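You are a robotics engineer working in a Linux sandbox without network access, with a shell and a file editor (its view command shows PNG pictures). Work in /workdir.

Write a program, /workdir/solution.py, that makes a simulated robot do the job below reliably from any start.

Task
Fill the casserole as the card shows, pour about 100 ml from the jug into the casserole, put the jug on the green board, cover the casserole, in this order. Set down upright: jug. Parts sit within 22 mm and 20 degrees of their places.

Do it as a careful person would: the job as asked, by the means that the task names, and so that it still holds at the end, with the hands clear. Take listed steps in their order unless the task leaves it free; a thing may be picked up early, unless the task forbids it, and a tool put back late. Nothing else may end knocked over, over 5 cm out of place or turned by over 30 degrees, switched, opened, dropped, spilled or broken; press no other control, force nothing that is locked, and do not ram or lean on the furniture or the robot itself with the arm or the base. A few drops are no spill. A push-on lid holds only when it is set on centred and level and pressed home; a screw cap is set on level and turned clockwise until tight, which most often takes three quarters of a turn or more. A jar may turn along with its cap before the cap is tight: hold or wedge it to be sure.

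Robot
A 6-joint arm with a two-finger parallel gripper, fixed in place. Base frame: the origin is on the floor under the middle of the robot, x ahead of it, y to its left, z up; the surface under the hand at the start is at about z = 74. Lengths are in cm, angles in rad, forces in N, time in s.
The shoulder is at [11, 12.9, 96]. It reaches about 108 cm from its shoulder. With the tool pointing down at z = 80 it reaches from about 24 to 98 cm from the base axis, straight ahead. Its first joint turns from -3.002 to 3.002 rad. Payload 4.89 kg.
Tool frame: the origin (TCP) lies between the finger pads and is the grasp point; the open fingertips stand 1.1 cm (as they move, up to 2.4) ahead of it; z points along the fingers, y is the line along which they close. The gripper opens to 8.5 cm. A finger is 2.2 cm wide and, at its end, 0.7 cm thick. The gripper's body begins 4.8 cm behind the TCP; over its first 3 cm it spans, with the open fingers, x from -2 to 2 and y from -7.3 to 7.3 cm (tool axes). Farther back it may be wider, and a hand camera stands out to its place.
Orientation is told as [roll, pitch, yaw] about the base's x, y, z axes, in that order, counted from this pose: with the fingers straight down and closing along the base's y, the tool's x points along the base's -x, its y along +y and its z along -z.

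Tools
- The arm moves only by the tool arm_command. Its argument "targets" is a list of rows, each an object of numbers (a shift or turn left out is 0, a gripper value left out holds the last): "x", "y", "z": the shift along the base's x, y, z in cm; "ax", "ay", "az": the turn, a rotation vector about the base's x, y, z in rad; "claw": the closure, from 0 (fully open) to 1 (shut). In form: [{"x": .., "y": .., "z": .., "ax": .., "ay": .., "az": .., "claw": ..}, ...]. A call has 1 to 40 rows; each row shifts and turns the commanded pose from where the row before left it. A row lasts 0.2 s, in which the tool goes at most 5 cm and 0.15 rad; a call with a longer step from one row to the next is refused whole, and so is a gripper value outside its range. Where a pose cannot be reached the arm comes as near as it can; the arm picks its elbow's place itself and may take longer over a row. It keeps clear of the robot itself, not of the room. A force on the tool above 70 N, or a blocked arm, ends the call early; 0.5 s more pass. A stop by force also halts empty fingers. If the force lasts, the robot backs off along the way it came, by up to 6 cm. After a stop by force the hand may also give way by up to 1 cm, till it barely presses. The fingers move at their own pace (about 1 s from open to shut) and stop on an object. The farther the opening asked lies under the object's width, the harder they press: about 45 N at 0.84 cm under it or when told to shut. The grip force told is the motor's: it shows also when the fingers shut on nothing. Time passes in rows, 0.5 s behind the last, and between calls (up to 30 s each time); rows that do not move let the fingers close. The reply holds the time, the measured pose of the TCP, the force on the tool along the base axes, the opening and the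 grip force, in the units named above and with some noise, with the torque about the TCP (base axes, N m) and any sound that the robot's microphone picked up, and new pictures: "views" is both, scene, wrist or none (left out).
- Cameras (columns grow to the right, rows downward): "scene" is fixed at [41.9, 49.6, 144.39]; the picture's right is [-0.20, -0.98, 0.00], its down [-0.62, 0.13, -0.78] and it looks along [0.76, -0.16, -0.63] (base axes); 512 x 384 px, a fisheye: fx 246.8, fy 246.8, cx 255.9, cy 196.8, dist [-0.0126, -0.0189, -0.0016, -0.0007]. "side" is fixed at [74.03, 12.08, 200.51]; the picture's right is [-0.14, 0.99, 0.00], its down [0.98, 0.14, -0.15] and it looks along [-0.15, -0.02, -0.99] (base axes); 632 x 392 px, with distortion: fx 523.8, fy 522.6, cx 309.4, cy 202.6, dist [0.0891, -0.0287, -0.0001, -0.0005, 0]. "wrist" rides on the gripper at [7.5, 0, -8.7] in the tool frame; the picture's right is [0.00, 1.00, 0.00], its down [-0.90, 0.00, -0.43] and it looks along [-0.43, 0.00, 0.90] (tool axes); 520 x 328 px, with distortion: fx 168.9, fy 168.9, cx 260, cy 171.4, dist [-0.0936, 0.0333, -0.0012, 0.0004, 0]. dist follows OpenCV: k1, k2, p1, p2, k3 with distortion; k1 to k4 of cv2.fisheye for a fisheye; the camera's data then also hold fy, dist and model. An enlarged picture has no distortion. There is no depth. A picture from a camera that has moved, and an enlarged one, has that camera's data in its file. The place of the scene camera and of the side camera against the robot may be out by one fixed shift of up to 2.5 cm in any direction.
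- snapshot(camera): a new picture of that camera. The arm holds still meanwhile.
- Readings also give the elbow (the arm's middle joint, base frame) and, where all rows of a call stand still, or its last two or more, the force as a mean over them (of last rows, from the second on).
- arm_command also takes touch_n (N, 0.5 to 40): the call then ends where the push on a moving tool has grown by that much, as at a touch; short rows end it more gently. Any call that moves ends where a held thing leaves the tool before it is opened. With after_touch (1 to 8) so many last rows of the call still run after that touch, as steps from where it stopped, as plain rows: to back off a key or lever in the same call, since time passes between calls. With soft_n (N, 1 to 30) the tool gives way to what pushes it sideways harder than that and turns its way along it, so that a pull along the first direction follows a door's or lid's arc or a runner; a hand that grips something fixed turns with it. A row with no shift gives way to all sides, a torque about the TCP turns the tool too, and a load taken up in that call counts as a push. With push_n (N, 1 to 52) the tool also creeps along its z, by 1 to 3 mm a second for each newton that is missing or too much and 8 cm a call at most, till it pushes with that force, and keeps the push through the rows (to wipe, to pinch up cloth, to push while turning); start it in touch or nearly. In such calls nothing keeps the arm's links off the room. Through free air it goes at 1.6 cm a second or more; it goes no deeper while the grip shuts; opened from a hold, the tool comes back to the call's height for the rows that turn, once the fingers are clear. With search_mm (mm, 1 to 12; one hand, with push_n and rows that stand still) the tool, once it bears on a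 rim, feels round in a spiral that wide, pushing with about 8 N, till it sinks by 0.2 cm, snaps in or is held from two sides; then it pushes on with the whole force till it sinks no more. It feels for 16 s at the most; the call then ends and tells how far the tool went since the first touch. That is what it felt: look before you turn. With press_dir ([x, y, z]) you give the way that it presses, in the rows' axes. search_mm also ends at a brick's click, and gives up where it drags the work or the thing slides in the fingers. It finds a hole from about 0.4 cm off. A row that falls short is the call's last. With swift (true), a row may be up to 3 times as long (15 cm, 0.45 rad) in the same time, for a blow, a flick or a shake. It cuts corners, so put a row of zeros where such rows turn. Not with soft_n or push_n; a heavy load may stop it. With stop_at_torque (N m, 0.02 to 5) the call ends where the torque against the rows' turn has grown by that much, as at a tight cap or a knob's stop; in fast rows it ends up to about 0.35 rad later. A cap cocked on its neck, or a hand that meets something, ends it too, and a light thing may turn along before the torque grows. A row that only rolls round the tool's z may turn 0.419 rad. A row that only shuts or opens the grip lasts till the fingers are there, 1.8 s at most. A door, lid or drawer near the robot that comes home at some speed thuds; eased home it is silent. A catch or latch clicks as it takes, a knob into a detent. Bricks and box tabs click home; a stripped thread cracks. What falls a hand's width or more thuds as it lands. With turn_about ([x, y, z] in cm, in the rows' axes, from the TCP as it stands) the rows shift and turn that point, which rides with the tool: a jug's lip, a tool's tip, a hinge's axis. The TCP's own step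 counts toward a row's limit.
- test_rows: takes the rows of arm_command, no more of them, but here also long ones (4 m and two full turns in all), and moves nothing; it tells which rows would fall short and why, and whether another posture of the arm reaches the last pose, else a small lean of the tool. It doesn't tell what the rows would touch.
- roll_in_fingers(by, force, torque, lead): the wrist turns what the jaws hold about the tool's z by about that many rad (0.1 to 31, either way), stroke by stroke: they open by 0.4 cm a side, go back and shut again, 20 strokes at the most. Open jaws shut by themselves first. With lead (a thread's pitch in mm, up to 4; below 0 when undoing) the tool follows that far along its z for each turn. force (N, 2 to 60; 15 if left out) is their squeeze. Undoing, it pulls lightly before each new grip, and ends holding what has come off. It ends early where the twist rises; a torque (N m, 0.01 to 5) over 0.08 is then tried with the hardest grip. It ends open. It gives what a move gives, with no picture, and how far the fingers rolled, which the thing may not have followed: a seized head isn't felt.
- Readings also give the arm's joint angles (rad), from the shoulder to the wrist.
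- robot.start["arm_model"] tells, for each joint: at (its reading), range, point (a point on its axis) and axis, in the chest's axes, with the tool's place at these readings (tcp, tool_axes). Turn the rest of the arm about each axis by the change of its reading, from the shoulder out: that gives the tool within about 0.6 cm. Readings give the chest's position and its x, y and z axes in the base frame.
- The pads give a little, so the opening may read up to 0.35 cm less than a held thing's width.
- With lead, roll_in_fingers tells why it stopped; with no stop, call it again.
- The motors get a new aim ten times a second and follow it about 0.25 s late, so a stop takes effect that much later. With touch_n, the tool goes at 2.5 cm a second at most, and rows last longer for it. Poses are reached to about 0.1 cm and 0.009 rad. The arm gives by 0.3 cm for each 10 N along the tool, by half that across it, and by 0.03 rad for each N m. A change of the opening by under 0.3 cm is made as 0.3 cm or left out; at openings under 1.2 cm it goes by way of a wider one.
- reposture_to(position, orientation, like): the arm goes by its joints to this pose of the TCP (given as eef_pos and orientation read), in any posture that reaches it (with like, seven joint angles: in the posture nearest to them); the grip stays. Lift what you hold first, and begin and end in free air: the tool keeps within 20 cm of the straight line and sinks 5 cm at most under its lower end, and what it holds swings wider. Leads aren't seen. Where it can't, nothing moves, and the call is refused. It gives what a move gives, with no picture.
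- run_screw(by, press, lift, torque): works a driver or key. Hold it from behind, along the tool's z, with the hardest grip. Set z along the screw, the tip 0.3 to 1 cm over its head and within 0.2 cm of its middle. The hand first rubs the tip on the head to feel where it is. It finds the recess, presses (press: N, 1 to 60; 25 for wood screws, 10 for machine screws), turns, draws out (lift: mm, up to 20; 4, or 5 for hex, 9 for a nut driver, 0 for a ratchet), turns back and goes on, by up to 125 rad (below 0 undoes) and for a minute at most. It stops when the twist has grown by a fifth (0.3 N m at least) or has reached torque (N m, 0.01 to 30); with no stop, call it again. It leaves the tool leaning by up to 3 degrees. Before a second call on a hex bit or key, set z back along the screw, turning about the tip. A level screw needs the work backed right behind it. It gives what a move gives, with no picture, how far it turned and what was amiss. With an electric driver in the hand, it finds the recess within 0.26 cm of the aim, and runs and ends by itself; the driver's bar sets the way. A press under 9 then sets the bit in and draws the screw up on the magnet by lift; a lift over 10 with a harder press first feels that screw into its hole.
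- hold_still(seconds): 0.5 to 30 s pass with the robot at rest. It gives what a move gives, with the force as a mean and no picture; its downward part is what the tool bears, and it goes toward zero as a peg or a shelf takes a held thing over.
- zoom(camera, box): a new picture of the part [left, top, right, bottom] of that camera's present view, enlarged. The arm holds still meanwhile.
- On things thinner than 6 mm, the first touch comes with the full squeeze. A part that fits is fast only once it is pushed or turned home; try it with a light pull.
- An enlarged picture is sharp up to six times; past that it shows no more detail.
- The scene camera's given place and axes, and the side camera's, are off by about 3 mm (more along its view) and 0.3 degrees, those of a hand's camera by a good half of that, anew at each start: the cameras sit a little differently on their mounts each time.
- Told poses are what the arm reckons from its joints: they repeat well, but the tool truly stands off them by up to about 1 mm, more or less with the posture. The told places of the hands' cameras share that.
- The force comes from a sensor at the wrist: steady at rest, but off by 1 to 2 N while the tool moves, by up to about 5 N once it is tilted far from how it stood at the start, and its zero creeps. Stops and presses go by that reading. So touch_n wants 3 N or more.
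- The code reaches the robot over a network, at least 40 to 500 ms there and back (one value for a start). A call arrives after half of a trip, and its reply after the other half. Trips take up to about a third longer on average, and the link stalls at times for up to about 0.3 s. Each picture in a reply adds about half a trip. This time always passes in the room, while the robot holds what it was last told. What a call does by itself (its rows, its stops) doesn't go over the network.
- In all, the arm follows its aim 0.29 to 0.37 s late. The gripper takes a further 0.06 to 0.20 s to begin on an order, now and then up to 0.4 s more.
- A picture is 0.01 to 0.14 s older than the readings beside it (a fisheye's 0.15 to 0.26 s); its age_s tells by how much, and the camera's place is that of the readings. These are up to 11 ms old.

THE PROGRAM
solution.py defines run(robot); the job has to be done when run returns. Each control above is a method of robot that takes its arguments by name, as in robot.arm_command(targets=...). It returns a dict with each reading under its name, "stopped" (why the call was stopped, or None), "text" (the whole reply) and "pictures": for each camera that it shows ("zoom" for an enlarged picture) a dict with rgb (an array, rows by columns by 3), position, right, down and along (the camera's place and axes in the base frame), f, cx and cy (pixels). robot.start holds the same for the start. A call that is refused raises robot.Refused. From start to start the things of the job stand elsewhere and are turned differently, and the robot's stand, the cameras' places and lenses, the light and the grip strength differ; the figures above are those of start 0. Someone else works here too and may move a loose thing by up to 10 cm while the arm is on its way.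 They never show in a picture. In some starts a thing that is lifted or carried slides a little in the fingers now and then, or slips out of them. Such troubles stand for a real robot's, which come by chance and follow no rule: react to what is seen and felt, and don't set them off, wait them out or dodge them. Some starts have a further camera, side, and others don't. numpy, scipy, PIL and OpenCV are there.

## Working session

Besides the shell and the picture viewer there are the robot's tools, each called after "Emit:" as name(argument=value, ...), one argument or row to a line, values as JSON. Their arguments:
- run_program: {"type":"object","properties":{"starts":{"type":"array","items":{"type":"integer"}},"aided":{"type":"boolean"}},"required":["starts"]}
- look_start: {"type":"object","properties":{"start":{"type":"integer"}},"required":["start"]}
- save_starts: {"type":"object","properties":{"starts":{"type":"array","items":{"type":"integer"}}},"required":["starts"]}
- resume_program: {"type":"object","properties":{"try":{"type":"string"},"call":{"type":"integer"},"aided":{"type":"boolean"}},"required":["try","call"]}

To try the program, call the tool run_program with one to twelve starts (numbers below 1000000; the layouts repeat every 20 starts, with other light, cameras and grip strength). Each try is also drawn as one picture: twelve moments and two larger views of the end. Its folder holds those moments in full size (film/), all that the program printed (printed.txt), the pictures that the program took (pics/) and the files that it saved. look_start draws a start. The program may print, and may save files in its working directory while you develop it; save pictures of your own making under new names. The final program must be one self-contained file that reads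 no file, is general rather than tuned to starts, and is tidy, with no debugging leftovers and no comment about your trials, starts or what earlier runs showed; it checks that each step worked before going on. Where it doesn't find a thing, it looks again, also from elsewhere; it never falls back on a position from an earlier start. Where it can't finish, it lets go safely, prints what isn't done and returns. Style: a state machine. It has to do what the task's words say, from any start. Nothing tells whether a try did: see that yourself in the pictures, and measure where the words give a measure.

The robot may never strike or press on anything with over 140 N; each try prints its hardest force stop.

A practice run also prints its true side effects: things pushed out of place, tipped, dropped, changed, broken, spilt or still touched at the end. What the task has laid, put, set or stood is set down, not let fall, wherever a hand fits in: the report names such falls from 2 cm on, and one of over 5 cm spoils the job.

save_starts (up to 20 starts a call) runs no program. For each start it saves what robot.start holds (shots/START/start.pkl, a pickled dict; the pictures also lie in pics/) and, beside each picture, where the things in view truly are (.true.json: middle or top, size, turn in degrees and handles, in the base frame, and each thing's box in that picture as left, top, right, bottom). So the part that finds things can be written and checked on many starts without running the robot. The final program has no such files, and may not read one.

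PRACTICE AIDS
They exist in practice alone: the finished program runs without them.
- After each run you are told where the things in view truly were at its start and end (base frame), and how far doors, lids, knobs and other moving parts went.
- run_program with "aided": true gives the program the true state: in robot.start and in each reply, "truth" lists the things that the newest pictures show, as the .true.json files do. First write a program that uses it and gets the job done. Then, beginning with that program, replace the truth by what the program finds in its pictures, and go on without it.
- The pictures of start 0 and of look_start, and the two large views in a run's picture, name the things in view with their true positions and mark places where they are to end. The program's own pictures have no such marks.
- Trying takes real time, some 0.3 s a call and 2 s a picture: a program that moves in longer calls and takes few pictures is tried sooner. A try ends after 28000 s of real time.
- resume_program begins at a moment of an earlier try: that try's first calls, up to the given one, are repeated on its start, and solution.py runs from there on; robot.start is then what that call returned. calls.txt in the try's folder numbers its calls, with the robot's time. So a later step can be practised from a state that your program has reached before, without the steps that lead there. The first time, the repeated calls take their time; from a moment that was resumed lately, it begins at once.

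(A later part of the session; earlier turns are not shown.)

```bash
cd /workdir && wc -l src/* && cat src/a_head.py src/b_vision.py
```

```text
  210 src/a_head.py
  494 src/b_vision.py
  226 src/c_motion.py
  174 src/d_plan.py
  681 src/e_job.py
 1785 total
"""Fill the casserole as the card shows, pour in 100 ml, put the jug on the board and put the lid on.

A state machine that works from the hand's camera, the wrist force and the grip width.
Lengths are in cm, angles in rad, volumes in ml.
"""
import copy
import itertools
from collections import Counter, namedtuple
from operator import itemgetter

import cv2
import numpy as np
from scipy.ndimage import gaussian_filter1d
from scipy.optimize import least_squares
from scipy.spatial.transform import Rotation

# ---------------------------------------------------------------- the things and the recipe

TABLE_GUESS = 74.0
BOARD_SIZE, BOARD_TOP = (31.5, 25.0), 0.8
POT_FLOOR, POT_HEIGHT, POT_INNER, POT_OUTER, POT_HANDLE = 0.53, 8.5, 12.45, 13.0, 17.2
CARD_WIDTH, CARD_HEIGHT, CARD_LEAN = 42.0, 29.7, np.radians(30)
WALL_BEHIND_CARD, SURVEYED = 15.5, 72.0
LID_OUTER, LID_INNER, LID_RING, LID_SKIRT = 13.1, 12.0, 1.05, 0.6
KNOB_RADIUS, KNOB_UNDER, KNOB_TOP = 2.0, 4.5, 5.7
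JUG_OUTER, JUG_BORE, JUG_FLOOR, JUG_HEIGHT, JUG_SPOUT, JUG_HANDLE = 2.75, 2.43, 0.5, 9.0, 3.5, 5.35
POUR_ML, MOST_TILT = 100.0, np.radians(92)
JUG_GRIP = 5.6
RELEASE, IN_PLACE = 0.6, 1.6

# A colour against the table's grey: hue and its spread (degrees), least chroma, range of chroma times brightness.
Colour = namedtuple('Colour', 'hue spread chroma vivid', defaults=((-1, 9),))
GREEN, WARM = Colour(-139, 17, .24), Colour(-58, 40, .13)
ORANGE = Colour(-39, 17, .52, (.22, 9))

# half: half length and width; profile: (height, scale) of its sections; square: their superellipse power;
# tips: the fingertips' height over its foot when it is taken; squeeze: how far under its width the grip is set.
Kind = namedtuple('Kind', 'name half profile square colour tips squeeze oriented')
BEEF = Kind('beef joint', (5.0, 2.5), ((0, .9), (.9, 1), (2.8, 1), (3.8, .86)),
            3.6, Colour(-27, 21, .15, (.02, .4)), 1.2, .6, True)
CHUNK = Kind('carrot chunk', (1.46, 1.46), ((0, .99), (1.4, 1), (2.65, .94), (2.8, .85)),
             2, ORANGE, .5, .4, False)
POTATO = Kind('potato half', (1.92, 1.62), ((0, .96), (.7, 1), (1.3, .94), (1.85, .78), (2.25, .52), (2.5, .2)),
              2.25, Colour(-79, 9, .42, (.1, 9)), .25, .49, True)
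SHALLOT = Kind('shallot', (1.53, 1.53), ((0, .62), (.3, .84), (.8, .98), (1.4, 1), (2, .87), (2.5, .7), (3.2, .2)),
               2, Colour(26, 25, .28, (.02, 9)), .5, .43, False)
ROUND = Kind('carrot round', (1.83, 1.83), ((0, .99), (.6, 1), (1.2, .98)),
             2, ORANGE, .25, .42, False)
HERB = Kind('herb bundle', (3.2, .85), ((0, .9), (.9, 1)),
            3, Colour(-99, 13, .25, (.02, 9)), .25, .35, True)
KINDS = (BEEF, CHUNK, POTATO, SHALLOT, ROUND, HERB)
TUMBLERS = (CHUNK, POTATO, SHALLOT, ROUND)

# A place in the casserole as the card's plan has it: x to the right handle, y towards the card.
Place = namedtuple('Place', 'kind x y rise yaw')


def ring(kind, degrees):
    angle = np.radians(degrees)
    return Place(kind, 8.9 * np.cos(angle), 8.9 * np.sin(angle), 0.0, angle)


RECIPE = ([Place(BEEF, 0.0, y, 0.0, 0.0) for y in (3.3, -3.3)]
          + [ring(CHUNK, degrees) for degrees in (120, 150, 180, 210, 240)]
          + [ring(POTATO, degrees) for degrees in (60, 30, 0, -30, -60)]
          + [ring(SHALLOT, degrees) for degrees in (90, 270)]
          + [Place(ROUND, 2.2, 3.15, 3.8, 0.0), Place(ROUND, -2.3, -3.15, 3.8, np.radians(40)),
             Place(HERB, 1.9, -3.15, 3.8, np.radians(40))])

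# A thing as it was seen: where it stands, the height of its foot, its turn and how well it was seen (0 to 1).
Spot = namedtuple('Spot', 'xy z yaw quality')
# A piece that has tipped over has its top tilted towards its yaw; the tilt is None until it has been examined.
Piece = namedtuple('Piece', 'kind xy z yaw quality tilt', defaults=(0.0,))
# The TCP's place and the hand's heading; with the fingers down, pitch tips them forward and roll to the left.
Pose = namedtuple('Pose', 'xyz yaw pitch roll', defaults=(0.0, 0.0))


class Unfinished(Exception):
    """A step cannot be completed."""


class Disturbed(Exception):
    """A step did not go as planned; the job takes stock and tries again."""


# ---------------------------------------------------------------- geometry

UP = np.array([0.0, 0.0, 1.0])
FINGERS_DOWN = np.diag([-1.0, 1.0, -1.0])


def turn(vector):
    return Rotation.from_rotvec(vector).as_matrix()


def heading(angle):
    return np.array([np.cos(angle), np.sin(angle), 0.0])


def bearing(vector):
    return float(np.arctan2(vector[1], vector[0]))


def wrap(angle, period=2 * np.pi):
    return (angle + period / 2) % period - period / 2


def at(xy, z):
    return np.array([xy[0], xy[1], z], float)


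def distance(a, b):
    return float(np.hypot(a[0] - b[0], a[1] - b[1]))


def tool_axes(pose):
    return Rotation.from_euler('ZXY', [pose.yaw, pose.roll, -pose.pitch]).as_matrix() @ FINGERS_DOWN


def shifted(pose, shift):
    return pose._replace(xyz=pose.xyz + shift)


def between(first, last, part):
    return Pose(*[a + (b - a) * part for a, b in zip(first, last)])


def circle(xy, z, radius, count=48):
    angle = np.linspace(0, 2 * np.pi, count, endpoint=False)
    return np.c_[xy[0] + radius * np.cos(angle), xy[1] + radius * np.sin(angle), np.full(count, z)]


def name_of(place):
    return f'the {place.kind.name} for place {RECIPE.index(place) + 1}'


def height(kind):
    return kind.profile[-1][0]


def alike(*kinds):
    """The kinds that have the colour of one of these."""
    return [other for other in KINDS if any(other.colour == kind.colour for kind in kinds)]


def piece_points(kind, xy, z, yaw, size=1.0):
    """Points on the surface of a piece that stands upright."""
    unit = circle((0, 0), 0, 1, 32)[:, :2]
    section = np.sign(unit) * np.abs(unit) ** (2 / kind.square) * kind.half
    points = np.vstack([np.c_[section * scale, np.full(len(section), rise)] for rise, scale in kind.profile])
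    return size * points @ turn(yaw * UP).T + at(xy, z)


def block_gap(points, xy, low, high, half, yaw=0.0, corner=None):
    """How far points lie outside an upright block with rounded corners; below zero within it."""
    corner = half[1] if corner is None else corner
    flat = np.abs((points[..., :2] - xy) @ turn(yaw * UP)[:2, :2]) - np.array(half) + corner
    aside = np.linalg.norm(np.maximum(flat, 0), axis=-1) + np.minimum(flat.max(-1), 0) - corner
    return corner_gap(aside, np.maximum(low - points[..., 2], points[..., 2] - high))


def corner_gap(aside, above):
    return np.hypot(np.maximum(aside, 0), np.maximum(above, 0)) + np.minimum(np.maximum(aside, above), 0)


def piece_gap(piece, points):
    kind = piece.kind
    return block_gap(points, piece.xy, piece.z, piece.z + height(kind), kind.half, piece.yaw, min(kind.half[1], 1.9))


def card_corners(xy, z, yaw):
    """The card's corners, from the middle of its lower edge and the direction in which it is read."""
    across = heading(yaw + np.pi / 2) * CARD_WIDTH / 2
    rise = CARD_HEIGHT * (heading(yaw) * np.sin(CARD_LEAN) + UP * np.cos(CARD_LEAN))
    return at(xy, z) + np.array([across, -across, rise - across, rise + across])


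def fingertip(width):
    """How far the fingertips stand ahead of the TCP; they swing forward as they close."""
    return 1.1 + 0.925 * (np.sqrt(5.715 ** 2 - (width / 2 - 0.49) ** 2) - 4.304)


def finger_balls(width):
    """One finger as balls (x, y, z, radius) in the tool frame."""
    half, tip = width / 2, fingertip(width)
    pad = [(x, half + .35, tip - back, .35) for x in (-.75, 0, .75) for back in (.35, 1.2, 2.2, 3.3)]
    links = [(0, half + .7, tip - 1.9, .55), (0, half + .9, tip - 3.4, .7), (0, 4.6 + .15 * width, -8.2, 1.1)]
    for x in (-.7, .7):
        links += [(x, half + .9, tip - 4.6, .8), (x, half + 2.3, tip - 5.2, .8), (x, half + 2.5, tip - 7, .8)]
    return np.array(pad + links)


def hand_balls(width):
    """The whole hand with its camera and the wrist as balls in the tool frame."""
    finger = finger_balls(width)
    body = [(0, 0, -9.8, 3.8), (0, 0, -13, 4), (0, 0, -18, 4.6), (0, 0, -24, 5.5), (7.8, 0, -9.6, 2.5)]
    return np.vstack([finger, finger * [1, -1, 1, 1], body])


def jug_holds(tilt):
    """How much stays in the jug at a tilt."""
    across = np.linspace(-1, 1, 201)
    depths = np.maximum(JUG_HEIGHT - JUG_FLOOR - (across + 1) * JUG_BORE * np.tan(min(tilt, 1.57)), 0)
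    return np.pi * JUG_BORE ** 2 * np.average(depths, weights=np.sqrt(1 - across ** 2))


def tilt_for(ml):
    """The tilt at which so much stays in the jug."""
    tilts = np.linspace(np.pi / 2, 0, 181)
    return MOST_TILT if ml < 1 else float(np.interp(ml, [jug_holds(tilt) for tilt in tilts], tilts))

# ---------------------------------------------------------------- pictures

def pixels(camera, points):
    """Where points of the room appear in a camera's picture; far outside it if they are not ahead of it."""
    offset = np.asarray(points, float) - camera['position']
    depth = offset @ camera['along']
    ahead = np.maximum(depth, 1e-3)
    x, y = offset @ camera['right'] / ahead, offset @ camera['down'] / ahead
    if camera.get('dist') is not None:
        k1, k2, p1, p2, k3 = camera['dist']
        square = x * x + y * y
        bounded = np.minimum(square, 4.5)
        gain = 1 + k1 * bounded + k2 * bounded ** 2 + k3 * bounded ** 3
        x, y = (x * gain + 2 * p1 * x * y + p2 * (square + 2 * x * x),
                y * gain + 2 * p2 * x * y + p1 * (square + 2 * y * y))
    found = np.stack([camera['cx'] + camera['f'] * x, camera['cy'] + camera.get('fy', camera['f']) * y], -1)
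    return np.where(depth[..., None] > 1e-3, np.clip(found, -1e4, 1e4), -1e4)


def neutral_grey(rgb):
    """The commonest nearly neutral colour of a picture."""
    colours = cv2.GaussianBlur(rgb, (0, 0), 2)[::3, ::3].reshape(-1, 3) + 4.0
    colours = colours[colours.min(1) > 0.5 * np.median(colours)]
    tint = np.log(colours[:, [0, 2]] / colours[:, [1]])
    centre = np.zeros(2)
    for reach in (0.3, 0.2, 0.12, 0.08):
        near = np.linalg.norm(tint - centre, axis=1) < reach
        if near.any():
            centre, grey = np.median(tint[near], 0), np.median(colours[near], 0)
        elif reach == 0.3:
            return np.median(colours, 0)
    return grey


def table_grey(view, pot, otherwise):
    """The colour of the bare table on the robot's side of the casserole."""
    plan = Plan(view, pot.xy, pot.z, 26, 0.5)
    bare = plan.seen & (plan.apart(pot.xy) > 19) & (plan.apart((0, 0)) < np.hypot(*pot.xy) + 5)
    bare &= np.hypot(plan.colour[..., 0], plan.colour[..., 1]) < 0.15
    return np.median(plan.draw(view.camera['rgb'])[bare], 0) + 4.0 if bare.sum() > 100 else otherwise


class View:
    """A picture of the hand's camera, as red/green, blue/green and brightness against the table's grey (logs)."""

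    def __init__(self, picture, grey, position, axes, width):
        self.camera, self.likenesses = picture, {}
        self.eye = np.asarray(picture['position'], float)
        logs = np.log((cv2.GaussianBlur(picture['rgb'].astype(np.float32), (0, 0), 0.9) + 4) / np.float32(grey))
        self.colour = np.dstack([logs[..., 0] - logs[..., 1], logs[..., 2] - logs[..., 1], logs.mean(2)])
        self.free = np.ones(logs.shape[:2], np.float32)
        corners = np.array(list(itertools.product((-1.05, 1.05), repeat=3)))
        finger = np.vstack([ball[:3] + ball[3] * corners for ball in finger_balls(width) if ball[2] > -6.5])
        pad = finger[finger[:, 2] > fingertip(width) - 4]
        links = np.vstack([finger[finger[:, 2] < fingertip(width) - 3], [[2, 1, -6.3], [2, 7, -6.3]]])
        for part in (pad, pad * [1, -1, 1], links, links * [1, -1, 1], circle((0, 0), -6.3, 3.3)):
            outline = pixels(picture, part @ axes.T + position)
            cv2.fillConvexPoly(self.free, cv2.convexHull(np.round(outline).astype(np.int32)), 0)

    def read(self, image, places):
        """An image's values at a table of pixel places, and which of these are neither hidden nor outside."""
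        places = places.astype(np.float32)
        values = cv2.remap(image, places, None, cv2.INTER_LINEAR, borderMode=cv2.BORDER_REPLICATE)
        return values, cv2.remap(self.free, places, None, cv2.INTER_LINEAR) > 0.99

    def probe(self, image, points):
        """An image's values where a table of points of the room appears."""
        return self.read(image, pixels(self.camera, points))

    def likeness(self, colour):
        """How much each pixel has a colour."""
        if colour not in self.likenesses:
            red, blue, shade = cv2.split(cv2.GaussianBlur(self.colour, (0, 0), 0.8))
            off, chroma = wrap(np.degrees(np.arctan2(blue, red)) - colour.hue, 360), np.hypot(red, blue)
            vivid = chroma * np.exp(shade)
            margins = [chroma / colour.chroma * 3 - 2, (vivid - colour.vivid[0]) / 0.08, (colour.vivid[1] - vivid) / 0.08]
            self.likenesses[colour] = np.float32(np.exp(-(off / colour.spread) ** 4) * np.clip(np.min(margins, 0), 0, 1))
        return self.likenesses[colour]


class Plan:
    """A view redrawn as a map of a level plane."""

    def __init__(self, view, xy, z, half, step):
        self.view, self.step = view, step
        span = np.arange(-half, half + step / 2, step)
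        x, y = np.meshgrid(xy[0] + span, xy[1] + span)
        self.points = np.dstack([x, y, np.full_like(x, z)])
        self.places = pixels(view.camera, self.points)
        self.colour, self.seen = view.read(view.colour, self.places)

    def draw(self, image):
        return self.view.read(image, self.places)[0]

    def mean(self, image, kernel, least=0.6):
        """The mean of a map under a kernel at every place; NaN where too little of the kernel is seen."""
        kernel = np.float32(kernel) / np.sum(kernel)
        seen = self.seen.astype(np.float32)
        share = cv2.filter2D(seen, -1, kernel, borderType=cv2.BORDER_CONSTANT)
        total = cv2.filter2D(np.float32(image) * seen, -1, kernel, borderType=cv2.BORDER_CONSTANT)
        return np.where(share > least, total / np.maximum(share, 1e-3), np.nan)

    def band(self, image, inner, outer, least=0.6):
        count = int(outer / self.step) + 1
        radius = np.hypot(*np.mgrid[-count:count + 1, -count:count + 1]) * self.step
        return self.mean(image, (radius >= inner) & (radius <= outer), least)

    def apart(self, xy):
        return np.hypot(self.points[..., 0] - xy[0], self.points[..., 1] - xy[1])

    def peaks(self, score, least, gap, most):
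        """The best places of a score as (xy, score, cell), best first."""
        score, found = np.nan_to_num(score, nan=-9.0), []
        while len(found) < most and score.max() > least:
            cell = np.unravel_index(score.argmax(), score.shape)
            found.append((self.points[cell][:2], float(score[cell]), cell))
            score = np.where(self.apart(self.points[cell]) < gap, -9.0, score)
< truncated lines 336-451 >
...ace(xy=seen.xy, quality=quality)
        if best and best.quality > 0.8:
            break
    return best


def find_card(view, pot):
    """The middle of the card's lower edge and the direction in which it is read, looked for behind the casserole."""
    def rise(inner, outer):
        (within, seen), (beyond, seen_too) = view.probe(view.colour[..., 2], inner), view.probe(view.colour[..., 2], outer)
        at_rim = inner + (view.eye - inner) * ((pot.z + POT_HEIGHT - inner[..., 2:]) / (view.eye[2] - inner[..., 2:]))
        seen &= seen_too & (np.linalg.norm(at_rim[..., :2] - pot.xy, axis=-1) > POT_OUTER + 1)
        return (np.clip(within - beyond, -0.1, 0.25) * seen).sum(1) / np.maximum(seen.sum(1), 0.3 * seen.shape[1])

    centre, best = at(pot.xy, pot.z + 0.2), (0.06, None, None)
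    gaps, span = np.arange(POT_OUTER, 36, 0.25)[:, None, None], np.arange(-26, 26.1, 0.5)[None, :, None]
    for yaw in pot.yaw + np.pi / 2 + np.radians(np.arange(-30, 31)):
        edge = centre + gaps * heading(yaw) + span * heading(yaw + np.pi / 2)
        score = rise(edge + 0.5 * heading(yaw), edge - 0.5 * heading(yaw))
        if score.max() > best[0]:
            best = (score.max(), centre + gaps[score.argmax(), 0] * heading(yaw), yaw)
    if best[1] is None:
        return None
    _, middle, yaw = best
    left, corners = heading(yaw + np.pi / 2), card_corners(middle, centre[2], yaw)
    slope = np.linspace(0.02, 0.2, 12)[None, :, None] * (corners[3] - corners[0])
    shifts = np.arange(-22, 22.1, 0.25)[:, None, None]
    score = np.min([rise(corner + slope + (shifts - 0.5 * side) * left, corner + slope + (shifts + 0.5 * side) * left)
                    for corner, side in ((corners[0], 1), (corners[1], -1))], 0)
    return Spot((middle + shifts[score.argmax(), 0] * left)[:2], pot.z, yaw, min(score.max() / 0.12, 1.0))


def find_board(view, table):
    """The green board; its quality tells how much of it is in view."""
    plan = Plan(view, view.eye, table + BOARD_TOP, 90, 0.3)
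    green = (plan.draw(view.likeness(GREEN)) > 0.5) & plan.seen
    green = cv2.morphologyEx(green.astype(np.uint8), cv2.MORPH_OPEN, np.ones((2, 2), np.uint8))
    green = cv2.morphologyEx(green, cv2.MORPH_CLOSE, np.ones((5, 5), np.uint8))
    best = None
    for contour in cv2.findContours(green, cv2.RETR_EXTERNAL, cv2.CHAIN_APPROX_SIMPLE)[0]:
        centre, size, degrees = cv2.minAreaRect(contour)
        ratio = np.sort(size)[::-1] * plan.step / BOARD_SIZE
        filled = cv2.contourArea(cv2.convexHull(contour)) * plan.step ** 2 / np.prod(BOARD_SIZE)
        quality = min(filled, 1) - np.abs(ratio - 1).sum() / 2
        if quality > (0.25 if best is None else best.quality):
            yaw = np.radians(degrees + (90 if size[0] < size[1] else 0))
            best = Spot(plan.points[0, 0, :2] + np.array(centre) * plan.step, table + BOARD_TOP, yaw, quality)
    return best


def track_board(view, board):
    """The board near where it was, from as much of its edge as shows; None if it does not."""
    unit = circle((0, 0), 0, 1, 64)
    edge = np.sign(unit) * np.abs(unit) ** 0.04 * np.r_[BOARD_SIZE, 0] / 2
    edge = np.vstack([edge + (np.roll(edge, 1, 0) - edge) * part for part in np.arange(0, 1, 0.125)])
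    edge *= 1 - 1e-6 * (edge ** 2).sum(1, keepdims=True)
    for spans in ([2, 2, 0.05], [10, 10, 0.2]):
        found, quality = fit_outline(view, lambda p: [edge @ turn(p[2] * UP).T + at(p, board.z)], [*board.xy, board.yaw],
                                     spans, view.likeness(GREEN))
        if quality > 0.7:
            return Spot(found[:2], board.z, found[2], quality)
    return None


def fit_piece(view, kind, xy, z, yaw, reach=0.8):
    """The pose of an upright piece near a guess; its quality joins the outline's and the colour's agreement."""
    like = view.likeness(kind.colour)
    swing = 0.45 if kind.oriented else 0.0
    found = [xy[0], xy[1], yaw, 1.0]
    for spans in ([reach, reach, swing, 0], [0.2, 0.2, swing / 2, 0.04]):
        found, support = fit_outline(view, lambda p: [piece_points(kind, p, z, p[2], p[3])], found, spans, like)
    quality = contrast(view, like, piece_points(kind, found, z, found[2])) * (1 + support) / 2
    return Piece(kind, found[:2], z, found[2], quality)


def find_pieces(view, xy, half, ground, kinds=KINDS):
    """The pieces within a distance of a place, best first; ground(kind, xy) tells how high they stand."""
    found = []
    for kind in kinds:
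        plan = Plan(view, xy, ground(kind, xy) + height(kind) / 2, half + 7, 0.2)
        drawn = plan.draw(view.likeness(kind.colour))
        count = int((kind.half[0] + 2) / plan.step)
        cells = np.dstack(np.mgrid[-count:count + 1, -count:count + 1][::-1]) * plan.step
        yaws = np.radians(np.arange(0, 180, 15)) if kind.half[0] > 1.5 * kind.half[1] else [0.0]
        scores = []
        for yaw in yaws:
            local = np.abs(cells @ turn(yaw * UP)[:2, :2])
            within, gap, around = [((local / (np.array(kind.half) + grow)) ** kind.square).sum(2) < 1
                                   for grow in (-0.2, 0.5, 1.3)]
            scores.append(np.nan_to_num(plan.mean(drawn, within) - plan.mean(drawn, around & ~gap, 0.4)))
        score = np.where(plan.apart(xy) < half, np.max(scores, 0), 0)
        for place, _, cell in plan.peaks(score, 0.25, 1.2 * kind.half[0] + 0.5, 9):
            turns = np.radians([0, 45, 90, 135]) if kind is POTATO else [yaws[np.argmax([s[cell] for s in scores])]]
            found += [fit_piece(view, kind, place, ground(kind, place), yaw) for yaw in turns]
    kept = []
    for piece in sorted(found, key=lambda piece: -piece.quality):
        rivals = [other for other in kept if abs(other.z - piece.z) < 1.5]
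        if piece.quality > 0.4 and all(piece_gap(other, at(piece.xy, other.z)) > 0.5 for other in rivals):
            kept.append(piece)
    return kept


def trace(view, colour, centre):
    """The outline of the patch of a colour round a point, as points of the room that are as far away as that one."""
    ray = (centre - view.eye) / np.linalg.norm(centre - view.eye)
    across = np.cross(ray, view.camera['down'])
    spokes = circle((0, 0), 0, 1)[:, :2] @ [across, np.cross(ray, across)] / np.linalg.norm(across)
    radii = np.arange(0.4, 3.2, 0.03)
    points = centre + spokes[:, None] * radii[None, :, None]
    colours, seen = view.probe(view.colour, points)
    edge = np.tanh(12 * np.linalg.norm(gaussian_filter1d(colours, 1.2, axis=1, order=1), axis=2))
    score = (0.5 * edge + 0.09 * np.cumsum(view.probe(view.likeness(colour), points)[0] - 0.4, 1)) * seen
    total, links = np.zeros(len(radii)), []
    for spoke in np.vstack([score] * 3):
        ways = total - 5 * np.subtract.outer(radii, radii) ** 2
        total, links = ways.max(1) + spoke, [ways.argmax(1)] + links
    steps = list(itertools.accumulate(links, lambda step, link: link[step], initial=total.argmax()))
    chosen = np.arange(len(spokes)), np.array(steps[2 * len(spokes) - 1:len(spokes) - 1:-1])
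    return points[chosen][seen[chosen] & np.roll(seen, -3, 1)[chosen]]


def tangent_planes(views, colour, centre):
    """The middle of a patch that shows in several views, and the planes (normal, offset) that touch it; or None."""
    for _ in range(3):
        outlines = [trace(view, colour, centre) for view in views]
        if min(map(len, outlines)) < 24:
            return None
        rays = [outline.mean(0) - view.eye for view, outline in zip(views, outlines)]
        across = [np.eye(3) - np.outer(ray, ray) / (ray @ ray) for ray in rays]
        centre = np.linalg.solve(sum(across), sum(each @ view.eye for each, view in zip(across, views)))
    normals = np.vstack([np.cross(np.gradient(outline, axis=0), outline - view.eye)
                         for view, outline in zip(views, outlines)])
    normals /= np.linalg.norm(normals, axis=1, keepdims=True)
    return centre, normals, (normals * np.vstack(outlines)).sum(1)


def fit_tumbled(views, piece):
    """A piece in whatever way it lies, from its outlines in several views; None if they do not show one."""
    planes = tangent_planes(views, piece.kind.colour, at(piece.xy, piece.z + 1.3))
    if not planes:
        return None
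    centre, normals, offsets = planes

    def misses(p, body):
        points = (1 + p[6]) * body @ turn(p[3:6]).T + p[:3]
        return np.r_[(normals @ points.T).max(1) - offsets, 8 * p[6], [0.3 * (points[:, 2].min() - piece.z)] * 6]

    fits = []
    for kind, start in itertools.product(alike(piece.kind), Rotation.create_group('O').as_rotvec()):
        body = piece_points(kind, (0, 0), -max(kind.profile, key=itemgetter(1))[0], 0.0)
        fit = least_squares(misses, np.r_[centre, start, 0], loss='cauchy', f_scale=0.08, max_nfev=25, args=(body,))
        fits.append((np.sqrt(2 * fit.cost / len(offsets)), kind, fit.x[:3], turn(fit.x[3:6]), body))
    misfit, kind, waist, axes, body = min(fits, key=itemgetter(0))
    points = body @ axes.T + waist
    quality = np.mean([contrast(view, view.likeness(kind.colour), points) for view in views])
    if quality < 0.3 or misfit > 0.11:
        return None
    top = -axes[:, 2] if kind.colour is ORANGE and axes[2, 2] < 0 else axes[:, 2]
    tilt, foot = np.arccos(np.clip(top[2], -1, 1)), points[:, 2].min()
    foot = piece.z if foot < piece.z + 0.4 else foot
    if 0.35 < tilt < 2.9:
        return Piece(kind, waist[:2], foot, bearing(top), quality, tilt)
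    return Piece(kind, waist[:2], foot, bearing(axes[:, 0]), quality, np.pi * (tilt > 1))


def spot_lid(view, table):
    """Likely places of the lid: a darker disc within a lighter ring, with a dark knob."""
    plan = Plan(view, view.eye, table + LID_RING, 90, 0.3)
    shade = np.clip(plan.colour[..., 2], -0.7, 0.4)
    ring_step = plan.band(shade, LID_INNER + 0.1, LID_OUTER - 0.2) - plan.band(shade, LID_INNER - 1.3, LID_INNER - 0.2)
    tinted = plan.band(np.hypot(plan.colour[..., 0], plan.colour[..., 1]), 0, LID_OUTER)
    found = []
    for xy, _, _ in plan.peaks(np.where(tinted < 0.16, ring_step, 0), 0.07, 8, 4):
        rings = np.stack([circle(xy, table + KNOB_TOP - 0.7, radius, 16) for radius in (0.8, 6.0)])
        values, _ = view.probe(view.colour[..., 2], rings)
        if np.median(values[1]) - np.median(values[0]) > 0.2:
            found.append(xy)
    return found


def fit_lid(view, xy, z, reach=1.5):
    """The place of the lid, whose skirt stands at height z, from its ring and its knob."""
    def lid(p):
        knob = np.vstack([circle(p, z + KNOB_UNDER, KNOB_RADIUS), circle(p, z + KNOB_TOP - 0.2, KNOB_RADIUS)])
        return [circle(p, z + LID_RING, LID_INNER), circle(p, z + LID_RING - 0.1, LID_OUTER), knob]

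    found, quality = fit_outline(view, lid, xy, [reach, reach], strong=0.2)
    return Spot(found, z, 0.0, quality)


def spot_jug(view, table, taken):
    """Likely places of the jug: a small dark patch on the bare table, away from the (xy, radius) that are taken."""
    plan = Plan(view, view.eye, table + JUG_HEIGHT / 2, 70, 0.3)
    shade = np.clip(plan.colour[..., 2], -1.5, 0.1)
    around = plan.band(np.abs(plan.colour[..., 2]), 5.5, 8)
    score = -plan.band(shade, 0, JUG_BORE - 0.4) - 1.5 * around
    score[plan.band(np.hypot(plan.colour[..., 0], plan.colour[..., 1]), 0, 5) > 0.25] = np.nan
    for xy, radius in taken:
        score[plan.apart(xy) < radius] = np.nan
    return [xy for xy, _, _ in plan.peaks(score, 0.25, 8, 3)]


def fit_wine(view, xy, table, reach=1.5):
    """The place of the jug from the dark body of its wine, seen from any side."""
    def wine(p):
        return [np.vstack([circle(p, z, JUG_BORE) for z in (table + JUG_FLOOR, p[2])])]

    dark = np.clip(-view.colour[..., 2] / 1.2, 0, 1)
    best = Spot(xy, table, None, 0.0)
    for level in (2.0, 4.5, 7.0):
        found, support = fit_outline(view, wine, [xy[0], xy[1], table + level], [reach, reach, 1.4], dark, strong=0.8)
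        quality = support * min(2.5 * contrast(view, dark, wine(found)[0]), 1)
        if quality > best.quality:
            best = Spot(found[:2], table, None, quality)
    return best


def fit_jug(view, xy, table, reach=1.2):
    """The jug from above: its place from the wine and the rim, and the direction of its handle."""
    dark = np.clip(-view.colour[..., 2] / 1.2, 0, 1)
    fits = [fit_outline(view, lambda p: [circle(p, p[2], JUG_BORE)], [xy[0], xy[1], table + level], [reach, reach, 2.5],
                        dark, strong=0.8) for level in (6.5, 2.5)]
    found, quality = max(fits, key=itemgetter(1))
    yaws = np.radians(np.arange(360))

    def shade(spots, z):
        spots = np.asarray(spots)[None] * np.exp(1j * yaws)[:, None]
        points = np.dstack([spots.real, spots.imag, np.zeros(spots.shape)]) + at(found, table + z)
        return view.probe(view.colour[..., 2], points)[0]

    bar = np.linspace(3.5, JUG_HANDLE - 0.4, 16)
    within = np.mean([shade(bar + 1j * y, 7.5) for y in (-0.35, -0.3, 0.3, 0.35)], 0)
    beside = np.minimum(*[np.mean([shade(bar + 1j * side * y, 7.5) for y in (0.65, 0.8)], 0) for side in (1, -1)])
    handle = np.clip(beside - within, -0.05, 0.3).mean(1)
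    tip = np.linspace(-0.3, 0.3, 7)
    spout = np.clip(shade(1j * (JUG_SPOUT + 0.3) + tip, JUG_HEIGHT) - shade(1j * (JUG_SPOUT - 0.2) + tip, JUG_HEIGHT),
                    -0.05, 0.15).mean(1)
    score = gaussian_filter1d(handle + 0.5 * spout, 1.5, mode='wrap')
    clear = score.max() - np.max(np.roll(score, -score.argmax())[25:-25]) > 0.025
    return Spot(found[:2], table, yaws[score.argmax()], quality if clear else 0.0)


def wine_level(view, xy, z, slack):
    """From the side: the height of the jug's foot, which is within slack of z, and the wine's volume (None if unclear)."""
    heights = z + np.arange(-slack - 1, JUG_HEIGHT + 1, 0.04)
    sides = bearing(view.eye[:2] - xy) + np.radians([-44, -36, -28, -20, 20, 28, 36, 44])
    walls = []
    for angles in (sides, np.pi + 2 * sides.mean() - sides):
        ring_points = np.c_[np.cos(angles), np.sin(angles), np.zeros(len(angles))] * JUG_BORE
        shade, _ = view.probe(view.colour[..., 2], at(xy, 0) + ring_points[:, None] + heights[None, :, None] * UP)
        walls.append(shade)
    near, outline = walls[0], np.where(heights < view.eye[2], walls[1], walls[0])
    steps = [np.median(gaussian_filter1d(shade, 2.5, axis=1, order=1), 0) * 6 for shade in (near, outline)]
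    floor = np.where(np.abs(heights - z - JUG_FLOOR) < slack, steps[0], 0).argmin()
    darkest = np.median(near[:, floor + 5:floor + 12])
    lighter = np.median(near, 0) > darkest + 0.55
    beyond = np.cumsum(lighter & (heights > heights[floor] + 0.3)) * 0.04
    score = np.where(heights > heights[floor] + 0.1, np.minimum(steps[1], 0.8) + np.abs(steps[0]).clip(0, 0.4) - beyond, -9)
    if steps[0][floor] > -0.15 or score.max() < 0.3:
        return z, None
    return heights[floor] - JUG_FLOOR, np.pi * JUG_BORE ** 2 * (heights[score.argmax()] - heights[floor])
```

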